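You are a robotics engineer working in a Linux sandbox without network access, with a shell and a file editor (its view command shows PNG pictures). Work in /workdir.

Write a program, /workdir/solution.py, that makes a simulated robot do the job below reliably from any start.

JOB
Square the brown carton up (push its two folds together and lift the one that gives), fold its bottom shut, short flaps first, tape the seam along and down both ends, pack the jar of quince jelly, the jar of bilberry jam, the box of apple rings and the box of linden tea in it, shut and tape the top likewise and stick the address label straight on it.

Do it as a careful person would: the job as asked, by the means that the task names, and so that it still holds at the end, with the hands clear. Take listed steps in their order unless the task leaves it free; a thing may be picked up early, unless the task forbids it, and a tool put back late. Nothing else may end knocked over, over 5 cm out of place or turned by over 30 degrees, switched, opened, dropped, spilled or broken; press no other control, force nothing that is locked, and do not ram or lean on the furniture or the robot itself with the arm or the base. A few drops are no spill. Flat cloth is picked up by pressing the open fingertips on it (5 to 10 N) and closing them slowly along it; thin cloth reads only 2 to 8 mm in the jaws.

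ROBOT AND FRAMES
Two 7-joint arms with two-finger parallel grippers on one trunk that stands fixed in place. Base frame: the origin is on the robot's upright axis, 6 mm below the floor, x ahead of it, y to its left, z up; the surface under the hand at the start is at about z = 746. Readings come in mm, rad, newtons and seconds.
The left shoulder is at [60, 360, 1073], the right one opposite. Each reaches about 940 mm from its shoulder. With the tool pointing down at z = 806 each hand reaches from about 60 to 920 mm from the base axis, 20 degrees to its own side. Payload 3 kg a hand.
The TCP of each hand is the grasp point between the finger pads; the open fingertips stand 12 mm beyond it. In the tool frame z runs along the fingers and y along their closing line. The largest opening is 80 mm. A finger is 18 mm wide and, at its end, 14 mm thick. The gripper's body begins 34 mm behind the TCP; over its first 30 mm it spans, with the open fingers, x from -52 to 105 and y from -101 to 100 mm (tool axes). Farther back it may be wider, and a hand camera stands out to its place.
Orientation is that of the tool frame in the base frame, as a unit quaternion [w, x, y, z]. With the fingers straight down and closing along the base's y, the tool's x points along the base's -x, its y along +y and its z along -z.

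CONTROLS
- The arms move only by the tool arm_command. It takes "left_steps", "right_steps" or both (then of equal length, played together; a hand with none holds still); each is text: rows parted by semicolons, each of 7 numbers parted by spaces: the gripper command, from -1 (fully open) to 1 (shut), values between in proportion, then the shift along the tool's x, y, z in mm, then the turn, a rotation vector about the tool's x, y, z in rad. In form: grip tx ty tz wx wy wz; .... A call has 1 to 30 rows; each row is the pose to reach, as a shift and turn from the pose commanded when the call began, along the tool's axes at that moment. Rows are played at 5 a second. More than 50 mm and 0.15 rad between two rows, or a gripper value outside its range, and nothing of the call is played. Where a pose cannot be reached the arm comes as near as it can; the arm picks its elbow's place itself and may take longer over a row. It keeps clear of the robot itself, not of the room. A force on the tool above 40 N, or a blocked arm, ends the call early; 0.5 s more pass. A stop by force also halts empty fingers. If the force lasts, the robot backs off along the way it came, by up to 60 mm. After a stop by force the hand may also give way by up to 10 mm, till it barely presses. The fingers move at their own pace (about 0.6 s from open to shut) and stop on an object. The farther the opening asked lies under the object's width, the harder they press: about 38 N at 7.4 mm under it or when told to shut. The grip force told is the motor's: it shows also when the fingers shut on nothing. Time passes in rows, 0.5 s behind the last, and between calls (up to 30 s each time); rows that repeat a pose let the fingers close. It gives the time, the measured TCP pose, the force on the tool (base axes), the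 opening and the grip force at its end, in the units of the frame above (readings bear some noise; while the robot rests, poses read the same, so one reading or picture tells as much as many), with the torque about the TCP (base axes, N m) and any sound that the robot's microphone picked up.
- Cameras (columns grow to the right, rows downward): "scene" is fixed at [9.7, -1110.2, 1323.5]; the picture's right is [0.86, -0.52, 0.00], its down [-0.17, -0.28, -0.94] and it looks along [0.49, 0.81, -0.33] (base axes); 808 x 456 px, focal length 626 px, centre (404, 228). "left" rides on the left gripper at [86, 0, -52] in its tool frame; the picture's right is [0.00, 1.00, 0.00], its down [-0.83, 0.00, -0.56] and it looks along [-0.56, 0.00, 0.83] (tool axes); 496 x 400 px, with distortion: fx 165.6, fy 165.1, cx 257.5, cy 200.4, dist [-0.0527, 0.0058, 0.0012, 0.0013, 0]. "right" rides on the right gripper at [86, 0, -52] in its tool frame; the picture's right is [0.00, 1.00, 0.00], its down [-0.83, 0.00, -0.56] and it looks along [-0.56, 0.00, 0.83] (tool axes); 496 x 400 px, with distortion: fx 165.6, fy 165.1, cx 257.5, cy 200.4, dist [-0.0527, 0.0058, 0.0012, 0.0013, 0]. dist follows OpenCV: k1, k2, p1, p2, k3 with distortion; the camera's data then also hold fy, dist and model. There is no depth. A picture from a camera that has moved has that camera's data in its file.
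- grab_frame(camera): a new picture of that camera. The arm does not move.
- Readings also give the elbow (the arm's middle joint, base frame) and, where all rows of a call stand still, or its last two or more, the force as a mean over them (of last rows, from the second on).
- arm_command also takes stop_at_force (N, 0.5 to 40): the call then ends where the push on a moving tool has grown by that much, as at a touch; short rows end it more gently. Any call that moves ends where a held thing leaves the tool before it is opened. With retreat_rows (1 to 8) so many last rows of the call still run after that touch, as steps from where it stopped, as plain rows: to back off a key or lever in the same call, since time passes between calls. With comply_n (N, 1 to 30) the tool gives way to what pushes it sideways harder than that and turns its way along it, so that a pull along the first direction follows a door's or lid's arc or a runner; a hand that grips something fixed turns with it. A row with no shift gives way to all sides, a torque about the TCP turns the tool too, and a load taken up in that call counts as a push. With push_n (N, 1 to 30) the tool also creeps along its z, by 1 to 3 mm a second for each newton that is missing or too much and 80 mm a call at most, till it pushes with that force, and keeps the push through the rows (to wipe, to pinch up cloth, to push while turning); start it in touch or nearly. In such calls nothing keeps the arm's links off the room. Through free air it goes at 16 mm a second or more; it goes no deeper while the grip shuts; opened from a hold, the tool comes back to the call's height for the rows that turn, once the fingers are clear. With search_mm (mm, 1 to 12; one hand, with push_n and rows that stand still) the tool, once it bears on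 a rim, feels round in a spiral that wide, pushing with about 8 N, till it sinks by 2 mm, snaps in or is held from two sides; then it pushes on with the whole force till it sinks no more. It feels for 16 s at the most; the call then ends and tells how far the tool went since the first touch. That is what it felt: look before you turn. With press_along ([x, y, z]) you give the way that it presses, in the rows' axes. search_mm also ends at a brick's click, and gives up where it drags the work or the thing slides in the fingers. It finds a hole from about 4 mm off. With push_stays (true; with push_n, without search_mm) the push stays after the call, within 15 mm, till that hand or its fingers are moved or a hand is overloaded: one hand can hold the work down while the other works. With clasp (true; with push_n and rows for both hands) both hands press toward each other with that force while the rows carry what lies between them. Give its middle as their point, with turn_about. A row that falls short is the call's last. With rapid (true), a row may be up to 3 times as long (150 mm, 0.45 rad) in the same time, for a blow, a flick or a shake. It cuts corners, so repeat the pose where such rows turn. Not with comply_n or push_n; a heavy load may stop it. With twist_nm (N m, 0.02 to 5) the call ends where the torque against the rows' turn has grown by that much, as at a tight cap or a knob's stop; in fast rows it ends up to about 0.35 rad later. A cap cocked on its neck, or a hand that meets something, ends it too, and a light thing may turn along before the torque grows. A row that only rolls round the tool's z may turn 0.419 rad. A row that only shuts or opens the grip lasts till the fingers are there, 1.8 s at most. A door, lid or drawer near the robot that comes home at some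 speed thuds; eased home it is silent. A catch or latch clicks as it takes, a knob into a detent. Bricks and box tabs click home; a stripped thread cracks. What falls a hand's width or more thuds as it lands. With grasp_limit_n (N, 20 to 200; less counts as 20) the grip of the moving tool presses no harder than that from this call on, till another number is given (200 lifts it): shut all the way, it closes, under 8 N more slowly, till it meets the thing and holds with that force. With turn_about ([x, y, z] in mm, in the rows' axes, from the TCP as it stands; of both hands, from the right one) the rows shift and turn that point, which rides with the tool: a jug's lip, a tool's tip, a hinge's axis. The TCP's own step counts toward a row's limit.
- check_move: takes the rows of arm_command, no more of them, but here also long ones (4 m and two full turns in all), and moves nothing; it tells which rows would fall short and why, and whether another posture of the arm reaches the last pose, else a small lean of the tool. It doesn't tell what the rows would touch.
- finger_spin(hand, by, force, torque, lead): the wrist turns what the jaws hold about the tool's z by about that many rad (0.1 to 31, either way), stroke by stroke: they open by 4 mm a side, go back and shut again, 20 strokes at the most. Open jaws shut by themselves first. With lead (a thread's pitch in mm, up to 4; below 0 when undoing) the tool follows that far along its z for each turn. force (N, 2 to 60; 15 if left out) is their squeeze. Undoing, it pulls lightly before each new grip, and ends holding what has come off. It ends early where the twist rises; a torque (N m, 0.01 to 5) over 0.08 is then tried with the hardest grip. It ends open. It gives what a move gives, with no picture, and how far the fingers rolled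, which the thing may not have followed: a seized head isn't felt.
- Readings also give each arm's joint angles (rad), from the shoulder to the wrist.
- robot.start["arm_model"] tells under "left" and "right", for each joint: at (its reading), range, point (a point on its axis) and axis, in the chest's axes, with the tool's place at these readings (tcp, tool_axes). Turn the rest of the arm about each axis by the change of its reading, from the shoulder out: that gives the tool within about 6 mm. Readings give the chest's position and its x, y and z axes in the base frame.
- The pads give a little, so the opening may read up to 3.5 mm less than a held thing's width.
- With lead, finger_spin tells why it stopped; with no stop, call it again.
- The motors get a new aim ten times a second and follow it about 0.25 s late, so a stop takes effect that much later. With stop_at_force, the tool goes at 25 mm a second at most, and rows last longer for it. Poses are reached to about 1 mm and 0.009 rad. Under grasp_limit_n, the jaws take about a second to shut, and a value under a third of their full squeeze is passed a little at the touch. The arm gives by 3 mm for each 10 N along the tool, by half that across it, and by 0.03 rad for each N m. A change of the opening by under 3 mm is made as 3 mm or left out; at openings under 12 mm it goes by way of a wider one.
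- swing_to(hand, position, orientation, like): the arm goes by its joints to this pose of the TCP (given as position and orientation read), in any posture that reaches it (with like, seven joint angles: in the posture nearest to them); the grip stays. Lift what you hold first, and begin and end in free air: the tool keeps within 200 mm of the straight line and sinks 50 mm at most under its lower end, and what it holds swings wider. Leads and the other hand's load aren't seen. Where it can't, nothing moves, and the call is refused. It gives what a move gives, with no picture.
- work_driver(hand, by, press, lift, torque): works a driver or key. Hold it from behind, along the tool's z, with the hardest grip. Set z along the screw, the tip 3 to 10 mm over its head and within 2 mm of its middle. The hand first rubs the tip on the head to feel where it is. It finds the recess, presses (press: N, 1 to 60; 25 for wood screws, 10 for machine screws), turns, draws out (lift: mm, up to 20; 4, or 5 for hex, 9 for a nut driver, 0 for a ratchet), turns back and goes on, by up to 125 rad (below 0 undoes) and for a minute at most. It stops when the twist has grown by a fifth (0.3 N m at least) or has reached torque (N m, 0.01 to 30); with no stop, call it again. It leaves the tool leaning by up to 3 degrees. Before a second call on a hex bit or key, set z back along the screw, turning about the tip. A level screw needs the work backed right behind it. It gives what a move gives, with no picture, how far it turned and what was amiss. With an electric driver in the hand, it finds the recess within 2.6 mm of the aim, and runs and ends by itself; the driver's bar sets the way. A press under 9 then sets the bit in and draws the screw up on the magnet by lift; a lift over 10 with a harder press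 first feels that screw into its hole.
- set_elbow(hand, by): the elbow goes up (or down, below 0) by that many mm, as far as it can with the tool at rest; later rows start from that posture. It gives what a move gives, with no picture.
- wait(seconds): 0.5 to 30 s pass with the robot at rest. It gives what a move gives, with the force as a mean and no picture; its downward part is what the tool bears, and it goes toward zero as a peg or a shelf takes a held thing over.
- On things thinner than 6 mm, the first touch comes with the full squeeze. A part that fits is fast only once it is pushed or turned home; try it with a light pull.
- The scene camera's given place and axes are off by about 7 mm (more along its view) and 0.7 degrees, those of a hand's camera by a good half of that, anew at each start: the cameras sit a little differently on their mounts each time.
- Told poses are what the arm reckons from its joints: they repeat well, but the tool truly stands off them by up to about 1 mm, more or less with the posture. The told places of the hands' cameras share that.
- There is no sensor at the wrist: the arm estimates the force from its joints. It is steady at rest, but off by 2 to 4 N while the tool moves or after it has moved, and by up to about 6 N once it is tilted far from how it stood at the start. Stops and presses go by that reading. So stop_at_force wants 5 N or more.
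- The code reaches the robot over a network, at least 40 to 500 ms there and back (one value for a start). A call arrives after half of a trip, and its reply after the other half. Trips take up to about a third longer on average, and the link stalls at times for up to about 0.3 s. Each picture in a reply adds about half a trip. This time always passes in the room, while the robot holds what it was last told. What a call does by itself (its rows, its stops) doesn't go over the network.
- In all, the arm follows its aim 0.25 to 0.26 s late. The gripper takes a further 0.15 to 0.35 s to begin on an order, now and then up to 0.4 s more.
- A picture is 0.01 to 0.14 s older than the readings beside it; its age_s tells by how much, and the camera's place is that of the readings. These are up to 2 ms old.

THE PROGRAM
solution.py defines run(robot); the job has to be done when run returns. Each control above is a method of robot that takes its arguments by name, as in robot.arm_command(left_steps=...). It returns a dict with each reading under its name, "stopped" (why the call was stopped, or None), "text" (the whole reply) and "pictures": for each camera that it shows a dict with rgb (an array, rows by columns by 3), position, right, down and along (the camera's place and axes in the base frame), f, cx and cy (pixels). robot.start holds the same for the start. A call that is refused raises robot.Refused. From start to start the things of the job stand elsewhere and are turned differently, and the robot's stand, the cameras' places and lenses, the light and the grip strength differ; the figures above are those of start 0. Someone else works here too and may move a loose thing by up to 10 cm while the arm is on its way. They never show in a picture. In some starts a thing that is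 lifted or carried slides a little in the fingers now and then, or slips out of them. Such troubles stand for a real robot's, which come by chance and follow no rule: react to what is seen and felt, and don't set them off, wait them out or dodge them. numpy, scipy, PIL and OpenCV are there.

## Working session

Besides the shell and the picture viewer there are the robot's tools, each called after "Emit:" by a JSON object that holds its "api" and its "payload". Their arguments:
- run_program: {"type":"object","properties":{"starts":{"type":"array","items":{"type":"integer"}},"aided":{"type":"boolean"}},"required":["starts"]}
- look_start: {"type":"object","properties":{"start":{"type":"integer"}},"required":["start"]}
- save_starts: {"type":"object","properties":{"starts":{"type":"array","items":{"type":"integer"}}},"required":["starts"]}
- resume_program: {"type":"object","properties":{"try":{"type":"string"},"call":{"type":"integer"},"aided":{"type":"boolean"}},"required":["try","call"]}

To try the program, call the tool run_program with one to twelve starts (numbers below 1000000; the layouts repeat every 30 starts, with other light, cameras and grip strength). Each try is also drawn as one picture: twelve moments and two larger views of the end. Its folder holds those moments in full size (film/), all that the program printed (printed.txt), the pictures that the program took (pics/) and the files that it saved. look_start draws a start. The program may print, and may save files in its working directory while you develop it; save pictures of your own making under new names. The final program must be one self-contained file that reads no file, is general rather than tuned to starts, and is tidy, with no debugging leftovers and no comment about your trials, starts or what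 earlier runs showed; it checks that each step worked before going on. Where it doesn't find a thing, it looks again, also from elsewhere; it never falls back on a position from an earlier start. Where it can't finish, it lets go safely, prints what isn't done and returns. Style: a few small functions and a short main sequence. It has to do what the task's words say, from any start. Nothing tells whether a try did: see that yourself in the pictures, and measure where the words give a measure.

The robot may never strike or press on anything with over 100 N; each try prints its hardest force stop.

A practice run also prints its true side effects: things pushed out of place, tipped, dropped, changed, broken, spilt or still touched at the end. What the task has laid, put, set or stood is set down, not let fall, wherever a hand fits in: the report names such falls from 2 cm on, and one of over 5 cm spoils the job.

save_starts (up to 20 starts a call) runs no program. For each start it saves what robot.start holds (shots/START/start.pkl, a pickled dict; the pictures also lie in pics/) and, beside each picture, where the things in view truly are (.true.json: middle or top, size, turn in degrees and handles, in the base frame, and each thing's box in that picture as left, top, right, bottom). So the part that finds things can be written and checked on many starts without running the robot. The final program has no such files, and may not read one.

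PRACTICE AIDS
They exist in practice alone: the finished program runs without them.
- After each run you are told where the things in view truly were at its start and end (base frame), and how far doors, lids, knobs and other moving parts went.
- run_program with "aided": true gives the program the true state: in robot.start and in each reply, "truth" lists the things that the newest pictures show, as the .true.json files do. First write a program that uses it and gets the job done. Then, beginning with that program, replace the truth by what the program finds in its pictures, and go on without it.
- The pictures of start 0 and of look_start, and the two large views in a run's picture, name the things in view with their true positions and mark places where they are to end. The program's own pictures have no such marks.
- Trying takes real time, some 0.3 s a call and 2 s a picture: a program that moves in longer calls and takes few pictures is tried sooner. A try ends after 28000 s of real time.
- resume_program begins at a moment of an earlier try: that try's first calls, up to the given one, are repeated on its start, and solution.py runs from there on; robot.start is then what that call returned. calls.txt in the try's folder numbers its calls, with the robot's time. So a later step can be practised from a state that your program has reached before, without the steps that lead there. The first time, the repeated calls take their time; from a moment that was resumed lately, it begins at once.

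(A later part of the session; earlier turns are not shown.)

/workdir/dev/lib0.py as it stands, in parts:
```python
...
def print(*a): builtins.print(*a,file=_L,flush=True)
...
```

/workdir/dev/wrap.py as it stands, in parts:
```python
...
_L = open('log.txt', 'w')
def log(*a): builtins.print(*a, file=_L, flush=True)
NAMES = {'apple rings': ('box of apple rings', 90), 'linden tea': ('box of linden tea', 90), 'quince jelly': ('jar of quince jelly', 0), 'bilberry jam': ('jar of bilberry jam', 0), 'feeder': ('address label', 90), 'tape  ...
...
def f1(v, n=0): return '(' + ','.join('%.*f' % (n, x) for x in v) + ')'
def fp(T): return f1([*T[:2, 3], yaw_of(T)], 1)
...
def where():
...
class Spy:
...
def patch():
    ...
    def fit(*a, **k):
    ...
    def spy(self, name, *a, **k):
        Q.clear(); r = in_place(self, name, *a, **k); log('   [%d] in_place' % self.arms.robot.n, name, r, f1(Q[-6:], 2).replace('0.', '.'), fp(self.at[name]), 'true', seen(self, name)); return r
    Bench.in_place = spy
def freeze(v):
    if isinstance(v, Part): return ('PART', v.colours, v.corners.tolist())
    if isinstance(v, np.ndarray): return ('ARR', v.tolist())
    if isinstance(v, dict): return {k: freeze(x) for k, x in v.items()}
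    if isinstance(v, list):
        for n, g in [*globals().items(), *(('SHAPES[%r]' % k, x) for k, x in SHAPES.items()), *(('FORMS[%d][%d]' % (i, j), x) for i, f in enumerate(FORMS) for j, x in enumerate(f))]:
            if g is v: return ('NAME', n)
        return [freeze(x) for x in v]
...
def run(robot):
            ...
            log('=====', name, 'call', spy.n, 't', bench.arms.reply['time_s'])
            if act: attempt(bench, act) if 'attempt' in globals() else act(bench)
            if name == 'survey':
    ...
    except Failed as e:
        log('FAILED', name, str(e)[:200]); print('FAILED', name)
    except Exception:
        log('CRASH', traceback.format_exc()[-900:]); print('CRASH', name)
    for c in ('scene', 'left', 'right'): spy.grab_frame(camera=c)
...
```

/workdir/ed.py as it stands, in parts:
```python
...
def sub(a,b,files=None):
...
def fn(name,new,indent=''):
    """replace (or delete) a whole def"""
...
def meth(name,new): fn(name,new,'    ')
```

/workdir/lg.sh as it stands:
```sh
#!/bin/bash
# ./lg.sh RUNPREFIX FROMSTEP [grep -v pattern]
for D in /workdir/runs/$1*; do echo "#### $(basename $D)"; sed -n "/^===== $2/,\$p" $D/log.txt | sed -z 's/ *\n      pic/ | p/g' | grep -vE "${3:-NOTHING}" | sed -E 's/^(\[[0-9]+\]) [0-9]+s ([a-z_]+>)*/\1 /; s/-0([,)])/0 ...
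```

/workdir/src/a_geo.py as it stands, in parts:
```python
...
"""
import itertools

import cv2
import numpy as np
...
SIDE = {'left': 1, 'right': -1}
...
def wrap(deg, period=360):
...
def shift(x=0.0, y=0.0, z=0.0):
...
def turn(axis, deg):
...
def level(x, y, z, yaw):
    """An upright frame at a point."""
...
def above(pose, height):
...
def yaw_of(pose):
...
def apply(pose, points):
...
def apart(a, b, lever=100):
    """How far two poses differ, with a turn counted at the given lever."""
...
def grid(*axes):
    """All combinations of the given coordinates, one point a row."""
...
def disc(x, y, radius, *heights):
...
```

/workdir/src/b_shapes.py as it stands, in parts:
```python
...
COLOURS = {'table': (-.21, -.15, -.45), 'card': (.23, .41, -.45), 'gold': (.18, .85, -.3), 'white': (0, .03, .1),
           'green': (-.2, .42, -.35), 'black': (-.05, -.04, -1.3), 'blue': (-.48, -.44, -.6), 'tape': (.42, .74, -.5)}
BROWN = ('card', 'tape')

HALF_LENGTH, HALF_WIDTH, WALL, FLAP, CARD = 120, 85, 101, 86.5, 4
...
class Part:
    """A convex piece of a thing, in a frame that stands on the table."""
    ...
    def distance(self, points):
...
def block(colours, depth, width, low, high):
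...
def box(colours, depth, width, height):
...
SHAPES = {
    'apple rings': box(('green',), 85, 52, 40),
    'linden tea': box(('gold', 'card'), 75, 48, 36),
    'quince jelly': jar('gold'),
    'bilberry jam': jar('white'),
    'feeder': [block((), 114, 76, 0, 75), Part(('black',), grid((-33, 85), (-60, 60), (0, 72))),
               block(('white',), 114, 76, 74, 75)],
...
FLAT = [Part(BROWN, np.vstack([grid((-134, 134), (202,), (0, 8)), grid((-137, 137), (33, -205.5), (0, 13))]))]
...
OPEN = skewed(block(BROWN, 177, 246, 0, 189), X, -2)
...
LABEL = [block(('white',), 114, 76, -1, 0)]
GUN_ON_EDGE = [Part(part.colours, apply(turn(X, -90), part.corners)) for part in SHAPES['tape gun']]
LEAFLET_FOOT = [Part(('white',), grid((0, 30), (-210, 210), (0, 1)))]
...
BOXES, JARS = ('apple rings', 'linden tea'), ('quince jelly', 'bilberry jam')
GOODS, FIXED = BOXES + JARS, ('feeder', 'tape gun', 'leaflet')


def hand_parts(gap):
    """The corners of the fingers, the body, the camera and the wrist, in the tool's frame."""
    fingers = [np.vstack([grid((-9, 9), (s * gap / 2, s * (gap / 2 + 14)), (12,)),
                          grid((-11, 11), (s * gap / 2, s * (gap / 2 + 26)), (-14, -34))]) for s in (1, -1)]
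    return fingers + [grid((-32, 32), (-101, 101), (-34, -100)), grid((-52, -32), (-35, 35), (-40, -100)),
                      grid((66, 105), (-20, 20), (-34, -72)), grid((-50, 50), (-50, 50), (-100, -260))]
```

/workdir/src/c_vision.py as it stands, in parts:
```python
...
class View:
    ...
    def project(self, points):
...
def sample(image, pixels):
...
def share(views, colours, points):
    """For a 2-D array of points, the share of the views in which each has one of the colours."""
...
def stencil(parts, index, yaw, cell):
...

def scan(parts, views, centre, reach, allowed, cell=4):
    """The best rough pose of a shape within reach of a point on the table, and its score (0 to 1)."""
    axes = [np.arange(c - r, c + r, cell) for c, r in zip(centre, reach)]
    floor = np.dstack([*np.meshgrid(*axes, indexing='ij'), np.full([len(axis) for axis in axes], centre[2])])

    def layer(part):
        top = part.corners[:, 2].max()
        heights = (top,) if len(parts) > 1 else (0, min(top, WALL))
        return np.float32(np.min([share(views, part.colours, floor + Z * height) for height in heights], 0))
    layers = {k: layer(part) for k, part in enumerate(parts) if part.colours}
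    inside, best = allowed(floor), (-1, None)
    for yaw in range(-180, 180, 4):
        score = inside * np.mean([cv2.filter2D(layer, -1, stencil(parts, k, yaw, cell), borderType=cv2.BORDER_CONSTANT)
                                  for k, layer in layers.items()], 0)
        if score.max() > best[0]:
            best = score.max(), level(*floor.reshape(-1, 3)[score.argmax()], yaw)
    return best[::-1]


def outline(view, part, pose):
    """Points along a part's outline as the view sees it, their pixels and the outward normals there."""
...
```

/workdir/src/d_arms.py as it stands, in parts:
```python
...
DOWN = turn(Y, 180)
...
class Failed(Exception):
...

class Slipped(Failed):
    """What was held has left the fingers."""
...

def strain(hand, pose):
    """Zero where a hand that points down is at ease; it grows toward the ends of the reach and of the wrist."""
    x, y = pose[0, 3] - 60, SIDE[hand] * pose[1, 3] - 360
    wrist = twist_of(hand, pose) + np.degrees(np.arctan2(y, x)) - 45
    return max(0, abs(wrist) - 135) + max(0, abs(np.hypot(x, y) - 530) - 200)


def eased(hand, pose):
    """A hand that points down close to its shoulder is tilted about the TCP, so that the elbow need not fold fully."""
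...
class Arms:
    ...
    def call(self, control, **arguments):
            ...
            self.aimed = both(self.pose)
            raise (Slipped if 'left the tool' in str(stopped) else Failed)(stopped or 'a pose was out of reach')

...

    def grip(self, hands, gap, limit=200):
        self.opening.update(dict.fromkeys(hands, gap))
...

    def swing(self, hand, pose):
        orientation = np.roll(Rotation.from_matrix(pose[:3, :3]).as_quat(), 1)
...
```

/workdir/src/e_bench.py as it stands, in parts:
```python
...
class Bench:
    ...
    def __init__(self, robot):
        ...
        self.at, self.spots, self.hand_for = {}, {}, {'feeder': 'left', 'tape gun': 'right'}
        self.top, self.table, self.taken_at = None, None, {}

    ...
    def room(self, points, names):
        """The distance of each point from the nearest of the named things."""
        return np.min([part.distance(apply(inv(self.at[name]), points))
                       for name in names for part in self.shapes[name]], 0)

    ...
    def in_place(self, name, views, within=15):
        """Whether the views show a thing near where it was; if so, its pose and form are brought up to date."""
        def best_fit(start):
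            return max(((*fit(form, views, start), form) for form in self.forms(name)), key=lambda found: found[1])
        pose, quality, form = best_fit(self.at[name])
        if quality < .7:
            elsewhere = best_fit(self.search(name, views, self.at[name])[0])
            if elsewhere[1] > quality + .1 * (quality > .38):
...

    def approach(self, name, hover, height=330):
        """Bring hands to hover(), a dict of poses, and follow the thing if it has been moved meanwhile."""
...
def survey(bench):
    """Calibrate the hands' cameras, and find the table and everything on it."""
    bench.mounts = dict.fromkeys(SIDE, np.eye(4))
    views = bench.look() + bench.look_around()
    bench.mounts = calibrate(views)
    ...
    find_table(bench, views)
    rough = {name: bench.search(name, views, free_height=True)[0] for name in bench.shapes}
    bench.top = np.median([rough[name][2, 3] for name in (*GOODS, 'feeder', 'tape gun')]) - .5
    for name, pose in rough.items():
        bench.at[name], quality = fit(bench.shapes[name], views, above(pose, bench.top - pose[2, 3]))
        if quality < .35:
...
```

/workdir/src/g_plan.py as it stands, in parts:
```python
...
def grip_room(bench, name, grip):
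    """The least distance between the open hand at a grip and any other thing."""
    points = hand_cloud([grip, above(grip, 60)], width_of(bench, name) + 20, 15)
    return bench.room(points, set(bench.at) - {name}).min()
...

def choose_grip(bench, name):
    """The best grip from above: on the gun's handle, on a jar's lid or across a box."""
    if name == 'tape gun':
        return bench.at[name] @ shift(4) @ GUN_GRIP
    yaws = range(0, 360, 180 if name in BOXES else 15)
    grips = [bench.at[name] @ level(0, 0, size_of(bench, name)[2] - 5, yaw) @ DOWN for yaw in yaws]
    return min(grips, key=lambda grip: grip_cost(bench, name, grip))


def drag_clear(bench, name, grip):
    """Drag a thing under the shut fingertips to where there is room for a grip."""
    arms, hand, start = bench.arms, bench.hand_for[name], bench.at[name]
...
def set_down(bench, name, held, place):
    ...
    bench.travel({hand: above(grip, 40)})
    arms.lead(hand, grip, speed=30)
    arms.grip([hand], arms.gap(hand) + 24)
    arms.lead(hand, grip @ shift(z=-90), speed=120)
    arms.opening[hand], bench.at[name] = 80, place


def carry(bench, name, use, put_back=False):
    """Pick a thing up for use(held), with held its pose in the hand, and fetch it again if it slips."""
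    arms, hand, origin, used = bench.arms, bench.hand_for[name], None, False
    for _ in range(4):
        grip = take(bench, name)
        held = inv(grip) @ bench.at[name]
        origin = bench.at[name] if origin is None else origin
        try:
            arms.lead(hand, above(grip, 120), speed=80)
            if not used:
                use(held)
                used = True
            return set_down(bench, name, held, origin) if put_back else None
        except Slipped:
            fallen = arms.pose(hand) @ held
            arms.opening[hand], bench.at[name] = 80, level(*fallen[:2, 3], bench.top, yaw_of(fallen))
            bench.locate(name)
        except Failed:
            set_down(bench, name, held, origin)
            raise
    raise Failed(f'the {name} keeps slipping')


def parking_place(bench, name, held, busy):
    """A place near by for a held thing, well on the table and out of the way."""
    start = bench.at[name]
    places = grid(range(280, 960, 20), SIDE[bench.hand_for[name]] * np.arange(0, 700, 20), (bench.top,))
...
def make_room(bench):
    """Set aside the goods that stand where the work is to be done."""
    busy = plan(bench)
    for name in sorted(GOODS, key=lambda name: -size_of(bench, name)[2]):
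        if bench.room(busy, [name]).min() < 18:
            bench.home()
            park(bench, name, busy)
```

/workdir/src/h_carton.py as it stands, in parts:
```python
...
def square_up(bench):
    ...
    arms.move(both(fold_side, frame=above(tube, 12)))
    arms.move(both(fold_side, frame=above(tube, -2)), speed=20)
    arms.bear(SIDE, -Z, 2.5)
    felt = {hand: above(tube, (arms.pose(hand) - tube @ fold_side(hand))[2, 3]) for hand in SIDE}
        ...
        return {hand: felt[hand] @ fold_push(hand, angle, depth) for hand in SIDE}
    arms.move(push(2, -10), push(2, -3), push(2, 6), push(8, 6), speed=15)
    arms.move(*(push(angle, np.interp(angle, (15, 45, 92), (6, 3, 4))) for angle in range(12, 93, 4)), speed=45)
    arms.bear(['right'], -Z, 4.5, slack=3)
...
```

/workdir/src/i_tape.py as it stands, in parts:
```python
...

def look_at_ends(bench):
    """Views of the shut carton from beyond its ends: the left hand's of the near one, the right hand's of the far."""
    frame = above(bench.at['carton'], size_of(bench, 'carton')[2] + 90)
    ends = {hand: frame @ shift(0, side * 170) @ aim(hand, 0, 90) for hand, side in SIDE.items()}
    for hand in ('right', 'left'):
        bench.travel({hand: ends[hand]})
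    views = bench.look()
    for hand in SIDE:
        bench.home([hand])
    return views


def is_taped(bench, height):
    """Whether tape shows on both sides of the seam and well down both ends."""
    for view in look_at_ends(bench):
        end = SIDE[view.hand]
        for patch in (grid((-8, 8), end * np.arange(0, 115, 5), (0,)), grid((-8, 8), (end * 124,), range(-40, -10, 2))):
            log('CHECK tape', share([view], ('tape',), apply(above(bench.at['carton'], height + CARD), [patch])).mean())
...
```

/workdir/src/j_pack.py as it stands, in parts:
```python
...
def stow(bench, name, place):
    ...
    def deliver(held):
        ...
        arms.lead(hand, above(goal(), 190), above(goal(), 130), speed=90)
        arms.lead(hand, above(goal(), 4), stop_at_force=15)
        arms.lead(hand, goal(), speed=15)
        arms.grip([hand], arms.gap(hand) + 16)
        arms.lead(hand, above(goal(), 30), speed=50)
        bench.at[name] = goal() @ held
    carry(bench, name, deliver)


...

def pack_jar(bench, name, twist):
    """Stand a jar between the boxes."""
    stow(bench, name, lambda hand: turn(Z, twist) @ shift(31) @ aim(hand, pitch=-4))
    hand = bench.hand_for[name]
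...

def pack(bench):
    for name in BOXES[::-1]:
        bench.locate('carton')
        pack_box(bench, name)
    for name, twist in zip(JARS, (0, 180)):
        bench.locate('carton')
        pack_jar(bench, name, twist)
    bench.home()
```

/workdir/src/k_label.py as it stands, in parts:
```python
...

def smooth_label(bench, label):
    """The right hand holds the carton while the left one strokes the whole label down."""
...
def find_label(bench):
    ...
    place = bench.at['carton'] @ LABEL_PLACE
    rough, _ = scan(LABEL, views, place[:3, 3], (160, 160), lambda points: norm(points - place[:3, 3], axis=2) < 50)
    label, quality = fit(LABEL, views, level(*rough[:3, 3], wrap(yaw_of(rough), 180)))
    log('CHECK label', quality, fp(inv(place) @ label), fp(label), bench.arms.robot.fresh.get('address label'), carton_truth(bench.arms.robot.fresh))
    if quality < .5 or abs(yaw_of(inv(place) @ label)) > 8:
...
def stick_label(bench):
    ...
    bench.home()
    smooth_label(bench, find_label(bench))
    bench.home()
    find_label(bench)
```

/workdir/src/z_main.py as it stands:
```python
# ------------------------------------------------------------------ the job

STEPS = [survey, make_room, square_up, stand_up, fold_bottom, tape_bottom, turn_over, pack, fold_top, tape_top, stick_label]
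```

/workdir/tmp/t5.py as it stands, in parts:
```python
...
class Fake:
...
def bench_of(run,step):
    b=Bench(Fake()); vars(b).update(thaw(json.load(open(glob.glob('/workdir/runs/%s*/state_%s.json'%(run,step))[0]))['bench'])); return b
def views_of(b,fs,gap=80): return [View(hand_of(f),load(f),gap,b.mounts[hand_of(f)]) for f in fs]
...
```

View /workdir/tmp/m.png

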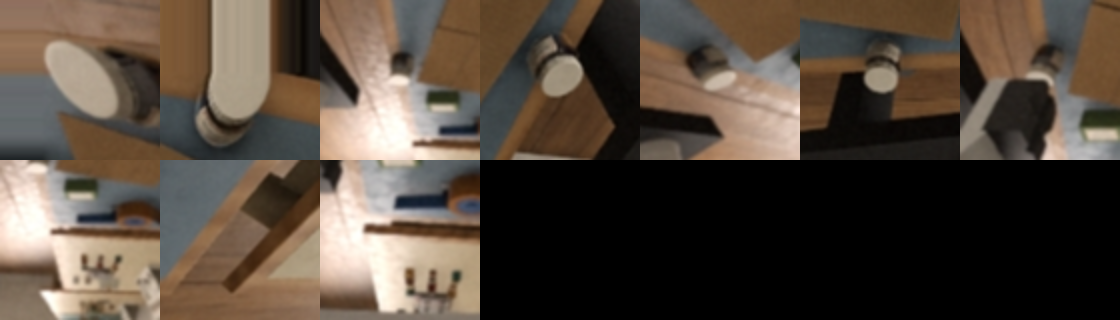

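```bash
cd /workdir && cat > tmp/t9.py <<'E'
from t5 import *
import multiprocessing as mp, os
def one(D):
    b=bench_of(D.split('/')[-1],'make_room'); fs=[f for f in handpics(D) if '/000_' not in f][:14]; vs=views_of(b,fs); o=[]
    T=json.load(open(D+'/truth.json')); P=true_poses(T)[1]
    c=b.table.corners[::2,:2]; o.append('%-11s %4.0fx%4.0f'%(D.split('/')[-1],*sorted([norm(c[1]-c[0]),norm(c[2]-c[1])])))
    for n in GOODS:
        if n not in P: o.append('      -       '); continue
        r=[]
        for near in (1,0):
            p,s=scan(b.shapes[n],vs,(650,0,b.top),(520,820),lambda Q:(b.inset(Q)>-30)&((norm(Q-P[n][:3,3],axis=-1)<60)==near)); r+=[s,fit(b.shapes[n],vs,p)[1]]
        o.append('%2.0f/%2.0f vs %2.0f/%2.0f'%tuple(100*np.array(r)))
    return ' | '.join(o)
R={}
for D in sorted(glob.glob('/workdir/runs/0[4-9]*')):
    if os.path.exists(D+'/truth.json') and os.path.exists(D+'/state_make_room.json'): R[D.split('start')[1]]=D
with mp.Pool(2) as p: print('\n'.join(p.map(one,R.values())))
E
sed -i "s#glob.glob('/workdir/runs/%s\*/state_%s.json'%(run,step))\[0\]#sorted(glob.glob('/workdir/runs/%s*/state_%s.json'%(run,step)))[0]#" tmp/t5.py; cd tmp; time OMP_NUM_THREADS=1 python3 t9.py
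```

```text
051_start1   630x1213 | 83/78 vs 38/43 | 78/77 vs 39/13 | 83/67 vs 10/ 8 | 94/86 vs 70/21
051_start12  624x1216 | 86/88 vs 37/43 | 83/82 vs 46/31 | 82/75 vs 10/14 | 86/79 vs 67/22
051_start5   630x1213 | 79/88 vs 37/45 | 73/78 vs 38/33 | 83/75 vs 16/ 7 | 91/93 vs 60/24
062_start6   627x1214 | 80/88 vs 37/43 | 80/82 vs 48/35 | 76/63 vs 19/10 | 93/87 vs 69/28
051_start7   625x1207 | 83/90 vs 36/40 | 76/81 vs 47/31 | 84/76 vs 10/ 5 | 94/93 vs 58/20
051_start8   629x1217 | 73/69 vs 39/45 | 80/81 vs 37/28 | 75/76 vs 12/ 7 | 95/92 vs 72/26
062_start0   624x1216 | 87/93 vs 34/37 | 68/69 vs 47/33 | 88/68 vs 20/14 | 93/94 vs 67/32
062_start10  631x1216 | 85/84 vs 40/13 | 78/82 vs 39/36 | 46/50 vs 10/ 9 | 84/90 vs 69/18
062_start13  621x1213 | 76/76 vs 38/42 | 79/82 vs 48/33 | 80/78 vs 11/ 5 | 77/64 vs 67/39
062_start2   634x1218 | 75/79 vs 38/44 | 80/82 vs 38/32 | 17/49 vs 10/10 | 85/80 vs 68/27
061_start3   637x1219 | 79/80 vs 36/42 | 77/78 vs 44/32 | 69/56 vs 23/ 9 | 81/90 vs 65/38
062_start4   627x1204 | 82/83 vs 37/46 | 81/82 vs 48/34 | 65/58 vs 12/ 5 | 93/83 vs 73/28
062_start9   628x1211 | 81/88 vs 35/35 | 71/69 vs 47/31 | 82/68 vs 13/10 | 94/89 vs 68/27
062_start26  623x1211 | 76/82 vs 37/41 | 67/75 vs 37/ 9 | 87/90 vs 25/11 | 95/85 vs 73/27
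real	0m56.280s
user	1m36.708s
sys	0m1.457s
```

```bash
cd /workdir && cat > tmp/t10.py <<'E'
from t5 import *
PAL=np.uint8([(160,110,70),(60,100,150),(0,210,240),(255,255,255),(0,160,0),(0,0,0),(255,0,0),(0,60,200)])
def crops(vs,P,n=8,w=70,z=2):
    row=[]
    for v in sorted(vs,key=lambda v:norm(v.pose[:3,3]-P)):
        u=v.project(np.array(P,float)).astype(int)
        if 0<u[0]<496 and 0<u[1]<330:
            row.append(np.vstack([cv2.resize(cv2.getRectSubPix(i,(w,w),(float(u[0]),float(u[1]))),(w*z,w*z),interpolation=0) for i in (v.rgb[...,::-1].copy(),PAL[v.kind])]))
    return np.hstack((row+[np.zeros((2*w*z,w*z,3),np.uint8)]*n)[:n])
if __name__=='__main__':
    b=bench_of('062_start2','make_room'); fs=[f for f in handpics('/workdir/runs/062_start2') if '/000_' not in f]
    cv2.imwrite('m.png',np.vstack([crops(views_of(b,fs[:14]),(386,203,b.top+55)),crops(views_of(b,fs[-16:-2]),(469,539,b.top+26))]))
E
cd tmp; rm -f m.png; python3 t10.py
```

```text
(no output)
```

View /workdir/tmp/m.png

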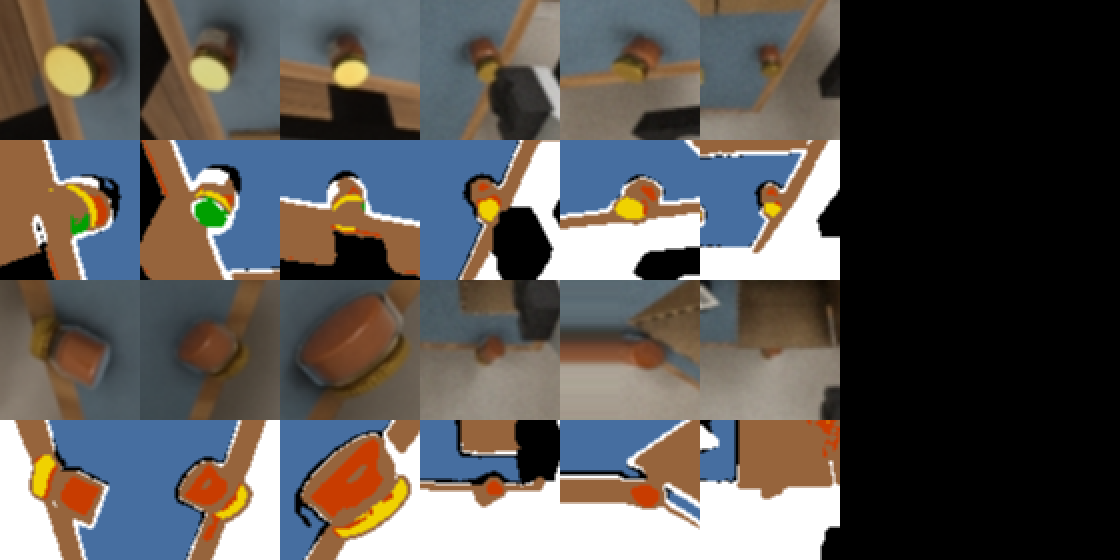

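```bash
cd /workdir && cat > tmp/t11.py <<'E'
from t5 import *
np.set_printoptions(precision=2)
def tint(v,P):
    c=np.log(sample(v.smooth,v.project(P)[None])[0]/np.median(v.smooth[-40:,100:-100],(0,1))); return np.median(np.c_[c[:,0]-c[:,1],c[:,1]-c[:,2],c.mean(1)],0)
for r in ('062_start2','062_start10','062_start4'):
    b=bench_of(r,'make_room'); fs=[f for f in handpics('/workdir/runs/'+r) if '/000_' not in f]
    P=apply(b.at['quince jelly'],disc(0,0,12,62))
    print(r,*[tint(v,P) for v in views_of(b,fs[:14]) if sample(v.free,v.project(P)[None]).min()>.99])
E
cd tmp; python3 t11.py; cd ..; W=120 ./lg.sh 062_start9 pack | sed '/fold_top/,$d' | grep -E "deliver|pack_box|see [^c]|##" | head -44; grep -h "stopped in" runs/*/log.txt | sed -E 's/.*stopped in row [0-9]+ \([a-z ]+\): //; s/[0-9.]+/N/g' | cut -c1-90 | sort | uniq -c
```

```text
062_start2 [-0.03  0.35  0.37] [ 0.21  0.65 -0.66] [0.06 0.53 0.33] [ 0.21  0.7  -0.35] [0.04 0.53 0.28]
062_start10 [ 0.22  0.97 -0.46] [0.01 0.44 0.34] [ 0.23  0.91 -0.68] [0.09 0.58 0.32] [ 0.2   0.9  -0.35] [0.01 0.47 0.29] [ 0.23  1.01 -0.73]
062_start4 [ 0.23  0.96 -0.62] [-0.01  0.41  0.29] [ 0.14  0.52 -0.56] [0.   0.54 0.28] [ 0.19  0.78 -0.36] [ 0.15  0.8  -0.09]
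#### 062_start9
 [295] see linden tea True (.68,.63,.65) (540.0,479.8,82.0) true (540,482,767,262,0)
[303] deliver:1202 L(539,-20,918) g46 
[304] deliver:1203 L(538,-21,792) g46 
[305] deliver:1204 L(538,-21,789) g46 
[307] deliver:1206 L(538,-21,818) g63 
[308] pack_box:1220 L(540,20,817) g63 
[310] pack_box:1222 L(539,-10,793) g0 
[314] pack_box:1225 L(538,3,969) g45 
 [321] see apple rings True (.98) (740.1,-500.2,3.3) true (739,-500,769,3,0)
[326] travel:1198 R(740,-500,1061) g26 ## stopped in row 4 (right hand): the held thing left the tool; the commanded pos
 [331] see apple rings True (.85) (747.7,-500.9,-0.0) true (747,-500,769,1,0)
 [333] see apple rings True (.99) (747.4,-500.7,0.8) true (747,-500,769,1,0)
[341] deliver:1202 R(540,26,923) g50 
[342] deliver:1203 R(540,27,801) e(1,0,4) F(0,-1,8) g50 
[343] deliver:1204 R(541,28,800) e(1,1,7) F(-2,-2,13) g50 
[345] deliver:1206 R(540,26,823) g66 
[346] pack_box:1220 R(539,-14,821) g66 
[348] pack_box:1222 R(540,16,792) g0 
[352] pack_box:1225 R(539,3,969) g45 
 [359] see quince jelly True (.71) (640.3,339.7,11.9) true (639,340,781,-99,0)
[367] deliver:1202 L(544,4,941) g43 
[368] deliver:1203 L(544,3,815) g43 
[369] deliver:1204 L(544,4,812) g43 
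[371] deliver:1206 L(544,4,841) g59 
 [379] see bilberry jam True (1.00) (660.6,-420.4,-7.5) true (662,-420,781,135,0)
[387] deliver:1202 R(482,4,942) g43 
[388] deliver:1203 R(482,3,816) g43 
[389] deliver:1204 R(482,3,811) g43 
[391] deliver:1206 R(482,3,842) g59 
      2 the arm was blocked (forearm on something outside); the commanded pose is now the measured
      1 the force on the tool changed by as much as was asked; the
      5 the force on the tool changed by as much as was asked; the commanded pose now lies on the 
      2 the force on the tool passed its limit at N N (the readin
      3 the force on the tool passed its limit at N N (the readings are from after the stop) (hand
     26 the force on the tool passed its limit at N N (the readings are from after the stop); the 
      8 the held thing left the tool; the commanded pose is now the measured one
```

```bash
cd /workdir && python3 - <<'E'
from ed import *
sub("""'blue': (-.48, -.44, -.6), 'tape': (.42, .74, -.5)}
BROWN = ('card', 'tape')""","""'blue': (-.48, -.44, -.6), 'tape': (.42, .74, -.5),
           'glare': (.02, .47, .32)}
BROWN, GOLD = ('card', 'tape'), ('gold', 'glare')""")
fn('jar','''
def posed(parts, pose):
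    return [Part(part.colours, apply(pose, part.corners)) for part in parts]


def jar(lid, body=()):
    return [Part(body, disc(0, 0, 25.5, 0, 44)), Part(lid, disc(0, 0, 22, 52, 62))]
''')
sub("box(('gold', 'card'), 75","box((*GOLD, 'card'), 75"); sub("jar('gold')","jar(GOLD)"); sub("jar('white')","jar(('white',))")
s=open('src/b_shapes.py').read()
a=s.index("    'apple rings': box"); b=s.index("    'feeder': ["); c=s.index("}\nFLAT")
open('src/b_shapes.py','w').write(s[:a]+s[b:c]+s[a:b]+s[c:])
sub("GUN_ON_EDGE = [Part(part.colours, apply(turn(X, -90), part.corners)) for part in SHAPES['tape gun']]","GUN_ON_EDGE = posed(SHAPES['tape gun'], turn(X, -90))")
sub("""GOODS, FIXED = BOXES + JARS, ('feeder', 'tape gun', 'leaflet')
""","""GOODS, FIXED = BOXES + JARS, ('feeder', 'tape gun', 'leaflet')
ON_SIDE = shift(-31, 0, 26) @ turn(Y, 90)
TUMBLED = {
    'apple rings': [[block(('green', 'white'), a, b, 0, c)] for a, b, c in ((85, 52, 40), (85, 40, 52), (52, 40, 85))],
    'linden tea': [[block((*GOLD, 'white'), a, b, 0, c)] for a, b, c in ((75, 48, 36), (75, 36, 48), (48, 36, 75))],
    'quince jelly': [posed(jar(GOLD, (*BROWN, 'white')), ON_SIDE)],
    'bilberry jam': [posed(jar(('white',), ('black', 'white')), ON_SIDE)],
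    'tape gun': [],
}
""")
fn('scan','''
def scan(parts, views, centre, reach, allowed, cell=4):
    """The likeliest rough poses of a shape within reach of a point, each with its score (0 to 1)."""
    axes = [np.arange(c - r, c + r, cell) for c, r in zip(centre, reach)]
    floor = np.dstack([*np.meshgrid(*axes, indexing='ij'), np.full([len(axis) for axis in axes], centre[2])])

    def layer(part):
        _, across, up = part.corners.T
        heights = (up[across > across.max() - .1].max(),) if len(parts) > 1 else (0, min(up.max(), WALL))
        return np.float32(np.min([share(views, part.colours, floor + Z * height) for height in heights], 0))
    layers = {k: layer(part) for k, part in enumerate(parts) if part.colours}
    yaws = range(-180, 180, 4)
    scores = np.dstack([np.mean([cv2.filter2D(layer, -1, stencil(parts, k, yaw, cell), borderType=cv2.BORDER_CONSTANT)
                                 for k, layer in layers.items()], 0) for yaw in yaws])
    best = np.where(allowed(floor), scores.max(2), -1)
    for _ in range(5):
        peak = np.unravel_index(best.argmax(), best.shape)
        yield level(*floor[peak], yaws[scores[peak].argmax()]), best[peak]
        best[norm(floor - floor[peak], axis=2) < 50] = -1
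''')
sub('''def outline(view, part, pose):''','''def outline(view, part, pose):''')
open('src/c_vision.py','a').write('''def best_fit(parts, views, candidates, free_height=False):
    """Of the rough poses from a scan, the one that fits best, and how well."""
    fits = [(*fit(parts, views, pose, free_height), score) for pose, score in candidates]
    return max(fits, key=lambda found: found[1] + found[2] / 2)[:2]


''')
sub('''        return np.min([part.distance(apply(inv(self.at[name]), points))
                       for name in names for part in self.shapes[name]], 0)''','''        return np.min([part.distance(apply(inv(self.at[name]), points))
                       for name in names for part in self.shapes[name]], 0, initial=1e3)''')
meth('search','''
    def search(self, name, form, views, free_height=False):
        """Find a thing round where it was last, or anywhere on the table. Gives its pose and how well it fits."""
        def vacant(points):
            return (self.inset(points) > -30) & (self.room(points + Z * 20, set(self.at) - {name, 'carton'}) > 12)
        last = self.at.get(name, shift(650))
        reach = (360, 360) if name in self.at else (520, 820)
        candidates = scan(LEAFLET_FOOT if name == 'leaflet' else form, views, (*last[:2, 3], self.top), reach, vacant)
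        if name not in ('tape gun', 'feeder', *JARS):
            candidates = [(pose @ turn(Z, 180 * (pose[:3, 0] @ last[:3, 0] < 0)), score) for pose, score in candidates]
        return best_fit(form, views, candidates, free_height)
''')
sub('''        def best_fit(start):
''','''        def best_form(start):
''')
sub("pose, quality, form = best_fit(self.at[name])","pose, quality, form = best_form(self.at[name])")
sub("best_fit(self.search(name, views, self.at[name])[0])","best_form(self.search(name, self.shapes[name], views)[0])")
sub('''    def approach(self, name, hover''','''    def find_fallen(self, name, pose):
        """Find a thing that has fallen from a pose, whichever side it has landed on."""
        self.at[name] = level(*pose[:2, 3], self.top, yaw_of(pose))
        self.home()
        views = self.look() + self.look_around()
        found = [(*self.search(name, form, views), form) for form in [SHAPES[name], *TUMBLED[name]]]
        pose, quality, form = max(found, key=lambda one: one[1] + .1 * (one is found[0]))
        if quality < .38:
            raise Failed(f'the {name} has fallen out of sight')
        self.at[name], self.shapes[name] = pose, form

    def lying(self, name):
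        return name in JARS and self.shapes[name] is not SHAPES[name]

    def approach(self, name, hover''')
sub('''    rough = {name: bench.search(name, views, free_height=True)[0] for name in bench.shapes}
    bench.top = np.median([rough[name][2, 3] for name in (*GOODS, 'feeder', 'tape gun')]) - .5
    for name, pose in rough.items():
''','''    for name, form in bench.shapes.items():
        bench.at[name], _ = bench.search(name, form, views, free_height=True)
    bench.top = np.median([bench.at[name][2, 3] for name in (*GOODS, 'feeder', 'tape gun')]) - .5
    for name, pose in bench.at.items():
''')
sub('''    bench.mounts = dict.fromkeys(SIDE, np.eye(4))
    views''','''    bench.mounts, bench.at = dict.fromkeys(SIDE, np.eye(4)), {}
    views''')
sub("self.top, self.table, self.taken_at = None, None, {}","self.top = self.table = self.busy = None")
sub('''class Slipped(Failed):''','''class Blocked(Failed):
    """A hand has met something."""


class Slipped(Failed):''')
sub("""            raise (Slipped if 'left the tool' in str(stopped) else Failed)(stopped or 'a pose was out of reach')""",
"""            why = stopped or 'a pose was out of reach'
            raise (Slipped if 'left the tool' in why else Blocked if 'force' in why else Failed)(why)""")
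fn('strain','''
def strain(hand, pose):
    """Zero where a hand is at ease; it grows toward the ends of the reach and of the wrist."""
    x, y, _ = apply(pose, (0, 0, -207)) * (1, SIDE[hand], 1) - (60, 360, 0)
    reach, wrist = np.hypot(x, y), twist_of(hand, pose) + np.degrees(np.arctan2(y, x)) - 45
    outward = pose[:2, 2] @ (x, SIDE[hand] * y) / reach
    return max(0, abs(wrist) - 135) + max(0, abs(reach - 530) - 200) + 200 * max(0, outward - .3)
''')
sub('''    def grip(self, hands, gap''','''    def feel(self, hand, pose, early=0):
        """Go gently to a pose. A touch ends the move, and may come that much early."""
        try:
            self.lead(hand, pose, stop_at_force=12)
        except Blocked:
            if apart(self.pose(hand), pose, 0) > early:
                raise

    def grip(self, hands, gap''')
sub("width_of(bench, name) + 20, 15)","width_of(bench, name) + 20, 20)")
fn('choose_grip','''
def choose_grip(bench, name):
    """The best grip on the gun's handle, on a jar's lid or across a box. A lying jar is taken aslant."""
    if name == 'tape gun':
        grips = [shift(4) @ GUN_GRIP]
    elif bench.lying(name):
        grips = [shift(30, 0, 27) @ turn(Y, tilt) @ turn(Z, yaw) @ DOWN for tilt, yaw in ((22, 180), (47, 0))]
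    else:
        grips = [level(0, 0, size_of(bench, name)[2] - 5, yaw) @ DOWN for yaw in range(0, 360, 15 if name in JARS else 180)]
    return min((bench.at[name] @ grip for grip in grips), key=lambda grip: grip_cost(bench, name, grip))
''')
fn('take','''
def close_in(bench, name):
    """Come down round a thing and shut the fingers; the gun's handle is slid along till its roll bears on them."""
    arms, hand, width = bench.arms, bench.hand_for[name], width_of(bench, name)
    back = shift(*bench.at[name][:3, 0] * (0 if name in GOODS else -16))
    arms.opening[hand] = width + 20
    bench.travel({hand: above(back @ choose_grip(bench, name), 45)}, 130)
    if not bench.in_place(name, bench.look([hand]), within=6):
        raise Blocked(f'the {name} has moved')
    grip = min(grips_on(bench, name), key=lambda pose: apart(pose, arms.aimed[hand]))
    arms.feel(hand, back @ grip)
    if name not in GOODS:
        arms.grip([hand], width + 8)
        arms.lead(hand, grip, speed=25)
    arms.grip([hand], 0, 20 if name in GOODS else 200)
    if abs(arms.gap(hand) - width) > 5:
        raise Blocked(f'the {name} is not between the fingers')
    return grip


def take(bench, name):
    """Grip a thing, wherever it has got to meanwhile. Gives the grip."""
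    arms, hand = bench.arms, bench.hand_for[name]
    for _ in range(6):
        arms.opening[hand] = 80
        bench.approach(name, lambda: {hand: above(choose_grip(bench, name), 85)})
        grip = choose_grip(bench, name)
        try:
            if name not in BOXES or grip_room(bench, name, grip) > 4:
                return close_in(bench, name)
            drag_clear(bench, name, grip)
        except Blocked:
            arms.let_go([hand])
            bench.locate(name)
    raise Failed(f'the {name} could not be gripped')
''')
fn('choose_grip','''
def grips_on(bench, name):
    """The grips on the gun's handle, on a jar's lid or across a box. A lying jar is taken aslant."""
    if name == 'tape gun':
        grips = [shift(4) @ GUN_GRIP]
    elif bench.lying(name):
        grips = [shift(30, 0, 27) @ turn(Y, tilt) @ turn(Z, yaw) @ DOWN for tilt, yaw in ((22, 180), (47, 0))]
    else:
        yaws = range(0, 360, 15 if name in JARS else 180)
        grips = [level(0, 0, size_of(bench, name)[2] - 5, yaw) @ DOWN for yaw in yaws]
    return [bench.at[name] @ grip for grip in grips]


def choose_grip(bench, name):
    return min(grips_on(bench, name), key=lambda grip: grip_cost(bench, name, grip))
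''')
sub('''    arms.lead(hand, grip, speed=30)
    arms.grip([hand], arms.gap(hand) + 24)
    arms.lead(hand, grip @ shift(z=-90), speed=120)
    arms.opening[hand], bench.at[name] = 80, place
''','''    arms.feel(hand, grip, 20)
    arms.let_go([hand])
    bench.at[name] = place
''')
sub('''    def swing(self, hand, pose):''','''    def let_go(self, hands):
        """Open the fingers a little and draw the hands back along them."""
        for hand in hands:
            self.grip([hand], min(80, self.gap(hand) + 22))
            self.lead(hand, self.aimed[hand] @ shift(z=-70), speed=100)
            self.opening[hand] = 80

    def swing(self, hand, pose):''')
fn('carry','''
def carry(bench, name, use, put_back=False):
    """Pick a thing up for use(held), with held its pose in the hand, and fetch it again if it slips."""
    arms, hand, origin, used = bench.arms, bench.hand_for[name], None, False
    for _ in range(5):
        grip = take(bench, name)
        held = inv(grip) @ bench.at[name]
        origin = bench.at[name] if origin is None else origin
        try:
            arms.lead(hand, above(grip, 100), speed=100)
            if bench.lying(name):
                bench.shapes[name], held = SHAPES[name], held @ ON_SIDE
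                park(bench, name, held)
                continue
            if not used:
                use(held)
                used = True
            return set_down(bench, name, held, origin) if put_back else None
        except Slipped:
            arms.opening[hand] = 80
            bench.find_fallen(name, arms.pose(hand) @ held)
        except Failed:
            set_down(bench, name, held, origin)
            raise
    raise Failed(f'the {name} keeps slipping')
''')
fn('parking_place','')
fn('park','''
def park(bench, name, held):
    """Set a held thing down near by, well on the table and out of the way."""
    start = bench.at[name]
    places = grid(range(280, 960, 20), SIDE[bench.hand_for[name]] * np.arange(0, 700, 20), (bench.top,))
    others, inset = bench.room(places + Z * 10, set(bench.at) - {name}), bench.inset(places)
    cost = (4 * np.maximum(0, 75 - KDTree(bench.busy).query(places + Z * 45)[0]) + np.maximum(0, 85 - others)
            + 4 * np.maximum(0, 40 - inset) + np.maximum(0, 150 - inset) / 4 + norm(places - start[:3, 3], axis=1) / 30)
    options = [(cost[i] + abs(spin) / 40, level(*places[i], yaw_of(start) + spin))
               for i in np.argsort(cost)[:80:2] for spin in range(-180, 180, 30)]
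    _, place = min(options, key=lambda option: option[0] + 2 * grip_cost(bench, name, option[1] @ inv(held)))
    set_down(bench, name, held, place)
''')
sub('''    busy = plan(bench)
''','''    bench.busy = plan(bench)
''')
sub('''        if bench.room(busy, [name]).min() < 18:
            bench.home()
            park(bench, name, busy)''','''        if bench.room(bench.busy, [name]).min() < 18:
            bench.home()
            carry(bench, name, lambda held: park(bench, name, held))
            bench.locate(name)''')
# squaring
sub('''    arms.move(both(fold_side, frame=above(tube, -2)), speed=20)
''','''    arms.move(both(fold_side, frame=above(tube, -2)), speed=6)
''')
sub('''    arms.move(push(2, -10), push(2, -3), push(2, 6), push(8, 6), speed=15)
''','''    arms.move(push(1.2, -10), push(1.2, -3), push(1.2, 5), push(8, 6), speed=12)
    if apart(arms.pose('right'), arms.aimed['right'], 0) < 2:
        raise Failed('the fingers have missed the folds')
''')
# packing
sub('''        arms.lead(hand, above(goal(), 4), stop_at_force=15)
        arms.lead(hand, goal(), speed=15)
        arms.grip([hand], arms.gap(hand) + 16)
        arms.lead(hand, above(goal(), 30), speed=50)
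        bench.at[name] = goal() @ held
    carry(bench, name, deliver)
''','''        arms.feel(hand, goal(), 20)
    carry(bench, name, deliver)
    del bench.at[name]
    arms.grip([hand], arms.gap(hand) + 16)
    arms.lead(hand, above(arms.aimed[hand], 28), speed=50)
''')
fn('pack','''
def pack(bench):
    for name in (*BOXES[::-1], *JARS):
        if name in bench.at:
            bench.locate('carton')
            (pack_box if name in BOXES else pack_jar)(bench, name)
    bench.home()
''')
sub("def pack_jar(bench, name, twist):","def pack_jar(bench, name):"); sub("turn(Z, twist) @ shift(31)","turn(Z, 180 * JARS.index(name)) @ shift(31)")
# tape check
fn('look_at_ends','''
def look_at_ends(bench):
    """Views of the shut carton from beyond each of its ends."""
    frame = above(bench.at['carton'], size_of(bench, 'carton')[2] + 90)
    hand, views = 'left' if frame[1, 3] > 0 else 'right', []
    for end in (1, -1):
        bench.travel({hand: frame @ level(0, end * 150, 0, -end * 90) @ DOWN}, 200)
        views += bench.look([hand])
    bench.home([hand])
    return views
''')
sub('''    for view in look_at_ends(bench):
        end = SIDE[view.hand]
''','''    for end, view in zip((1, -1), look_at_ends(bench)):
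''')
fn('smooth_label','''
def press_label(bench, label):
    """Dab the whole label down with the flat fingertips."""
    arms = bench.arms
    dabs = [label @ tips((x * (-1) ** row, y, 0), aim('right', 0, 90))
            for row, y in enumerate((-29, -10, 10, 29)) for x in (-42, -14, 14, 42)]
    arms.opening['right'] = 0
    bench.travel({'right': above(dabs[0], 15)}, 200)
    arms.lead('right', above(dabs[0], -2), speed=15)
    depth = (arms.bear(['right'], -Z, 3.5)['right'] - dabs[0])[2, 3]
    arms.lead('right', *(above(dab, depth + height) for dab in dabs for height in (11, 0, 0, 11)), speed=25)
    arms.lead('right', above(dabs[-1], 40))
    arms.opening['right'] = 80
    bench.home()
''')
sub('''    smooth_label(bench, find_label(bench))
    bench.home()
''','''    press_label(bench, find_label(bench))
''')
sub('''    rough, _ = scan(LABEL, views, place[:3, 3], (160, 160), lambda points: norm(points - place[:3, 3], axis=2) < 50)
    label, quality = fit(LABEL, views, level(*rough[:3, 3], wrap(yaw_of(rough), 180)))
''','''    rough, _ = next(scan(LABEL, views, place[:3, 3], (160, 160), lambda spots: norm(spots - place[:3, 3], axis=2) < 50))
    label, quality = fit(LABEL, views, level(*rough[:3, 3], wrap(yaw_of(rough), 180)))
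''')
open('src/z_main.py','w').write('''# ------------------------------------------------------------------ the job

STEPS = [survey, make_room, square_up, stand_up, fold_bottom, tape_bottom, turn_over, pack, fold_top, tape_top,
         stick_label]


def attempt(bench, act):
    """Do a step, and try again with the hands cleared if it fails. Tells whether it is done."""
    for _ in range(3):
        try:
            act(bench)
            return True
        except Failed as failure:
            print(f'{act.__name__}: {failure}')
            log('RETRY', act.__name__, str(failure)[:150])
        for hand in SIDE:
            with suppress(Failed):
                bench.arms.let_go([hand])
        with suppress(Failed):
            bench.home()
    return False


def run(robot):
    bench = Bench(robot)
    for index, act in enumerate(STEPS):
        if not attempt(bench, act):
            print('Not done:', ', '.join(rest.__name__.replace('_', ' ') for rest in STEPS[index:]))
            return
    print('The carton is packed, taped and labelled.')
''')
sub("import itertools\n","import itertools\nfrom contextlib import suppress\n")
sub("self.top = self.table = self.busy = None","self.top, self.table, self.busy = self.arms.pose('left')[2, 3] - 330, None, None")
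sub("            if act: attempt(bench, act) if 'attempt' in globals() else act(bench)","            if act and not attempt(bench, act): raise Failed('gave up')")
sub("def log(*a):","def print(*a): pass\ndef log(*a):")
sub("print('FAILED', name)","builtins.print('FAILED', name)"); sub("print('CRASH', name)","builtins.print('CRASH', name)")
E
cat > tmp/t9.py <<'E'
from t5 import *
import env, multiprocessing as mp, os
def one(D):
    b0=bench_of(D.split('/')[-1],'make_room'); fs=[f for f in handpics(D) if '/000_' not in f][:14]; t=time.time()
    b=Bench(Fake()); b.look=lambda: views_of(b,fs); b.look_around=lambda: []
    try: survey(b)
    except Failed as e: return D+str(e)
    t=time.time()-t; vs=views_of(b,fs); zt,P=true_poses(json.load(open(D+'/truth.json'))); P['carton']=P['flat carton']
    return '%-11s %.0fs %4.1f '%(D.split('/')[-1],t,b.top-zt)+' '.join('%s %2.0f/%.0f'%(n[:2],100*fit(b.shapes[n],vs,p)[1],apart(p,P[n],0 if n in GOODS else 100) if n in P else -1) for n,p in b.at.items())
R={}
for D in sorted(glob.glob('/workdir/runs/'+sys.argv[1]+'*')):
    if os.path.exists(D+'/truth.json') and os.path.exists(D+'/state_make_room.json'): R[D.split('start')[1]]=D
with mp.Pool(2) as p: print('\n'.join(p.map(one,R.values())))
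E
cd tmp; time OMP_NUM_THREADS=1 python3 t9.py '0[4-9]'
```

```text
051_start1  21s  0.6 fe 74/2 ta 59/3 le 48/9 ap 77/1 li 77/1 qu 63/1 bi 84/1 ca 83/2
051_start12 20s -0.1 fe 78/1 ta 57/2 le 45/5 ap 88/1 li 83/0 qu 76/1 bi 78/0 ca 76/2
051_start5  22s  0.7 fe 75/1 ta 76/2 le 44/-1 ap 89/1 li 85/1 qu 76/1 bi 93/1 ca 84/3
062_start6  23s -0.3 fe 78/1 ta 73/2 le 44/3 ap 88/1 li 82/0 qu 67/1 bi 88/1 ca 80/1
051_start7  21s  0.3 fe 79/2 ta 66/3 le 43/4 ap 90/1 li 81/1 qu 74/1 bi 92/1 ca 69/0
051_start8  20s -1.4 fe 77/2 ta 59/5 le 44/5 ap 70/3 li 80/2 qu 80/1 bi 93/2 ca 77/1
062_start0  21s -1.3 fe 77/2 ta 74/4 le 45/7 ap 93/1 li 71/1 qu 68/2 bi 94/2 ca 78/5
062_start10 21s -0.8 fe 75/2 ta 65/4 le 45/5 ap 84/1 li 85/1 qu 68/1 bi 90/1 ca 80/1
062_start13 22s  0.6 fe 81/1 ta 68/3 le 47/2 ap 77/1 li 82/1 qu 75/1 bi 64/1 ca 85/1
062_start2  21s -0.7 fe 78/2 ta 71/3 le 44/3 ap 78/1 li 83/1 qu 78/1 bi 80/1 ca 74/5
061_start3  22s -1.1 fe 78/2 ta 45/2 le 44/5 ap 80/1 li 80/1 qu 63/1 bi 91/1 ca 75/3
062_start4  22s -0.7 fe 74/2 ta 57/3 le 42/6 ap 84/1 li 82/2 qu 76/1 bi 83/1 ca 67/2
062_start9  20s -0.2 fe 78/2 ta 59/2 le 46/3 ap 88/0 li 67/1 qu 69/1 bi 89/0 ca 80/1
062_start26 20s  0.1 fe 76/1 ta 50/2 le 44/3 ap 81/1 li 75/1 qu 94/3 bi 84/1 ca 85/1
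real	2m59.222s
user	4m55.282s
sys	0m13.323s
```

```bash
cd /workdir && cat > dev/x20.py <<'E'
def trial(bench):
    bench.shapes['carton']=FLAT; sp=dict(bench.spots); bench.busy=plan(bench); bench.spots=sp; bench.shapes['carton']=OPEN
    for n in BOXES: bench.at.pop(n,None)
    bench.arms.opening['left']=80
    bench.find_fallen('quince jelly', bench.arms.pose('left'))
    pack(bench)
E
python3 - <<'E'
from ed import *
sub("    Bench.in_place = spy\n","""    Bench.in_place = spy
    fallen = Bench.find_fallen
    def spy(self, name, *a):
        Q.clear()
        try: fallen(self, name, *a)
        finally: log('CHECK fallen', name, f1(np.reshape(Q, (-1, 5)).max(1), 2), f1(size_of(self, name)), fp(self.at[name]), 'true', [f1([*t['centre'], t['yaw'], t['tilt']]) for t in [self.arms.robot.truth.get(NAMES[name][0])] if t])
    Bench.find_fallen = spy
""")
sub("f1(Q[-6:], 2)","f1([max(Q[:len(self.forms(name))]), max(Q[-len(self.forms(name)):])], 2)")
sub("if isinstance(v, np.ndarray): return ('ARR', v.tolist())","if isinstance(v, np.ndarray): return ('ARR', (v.round().astype(int) if v.size > 3000 else v).tolist())")
E
WATCH=close_in,set_down ./x.sh dev/x20.py 062_start2 pack 311; ls -d runs/062_start2*
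```

```text
runs/062_start2
runs/062_start26resume 062_start2 248
```

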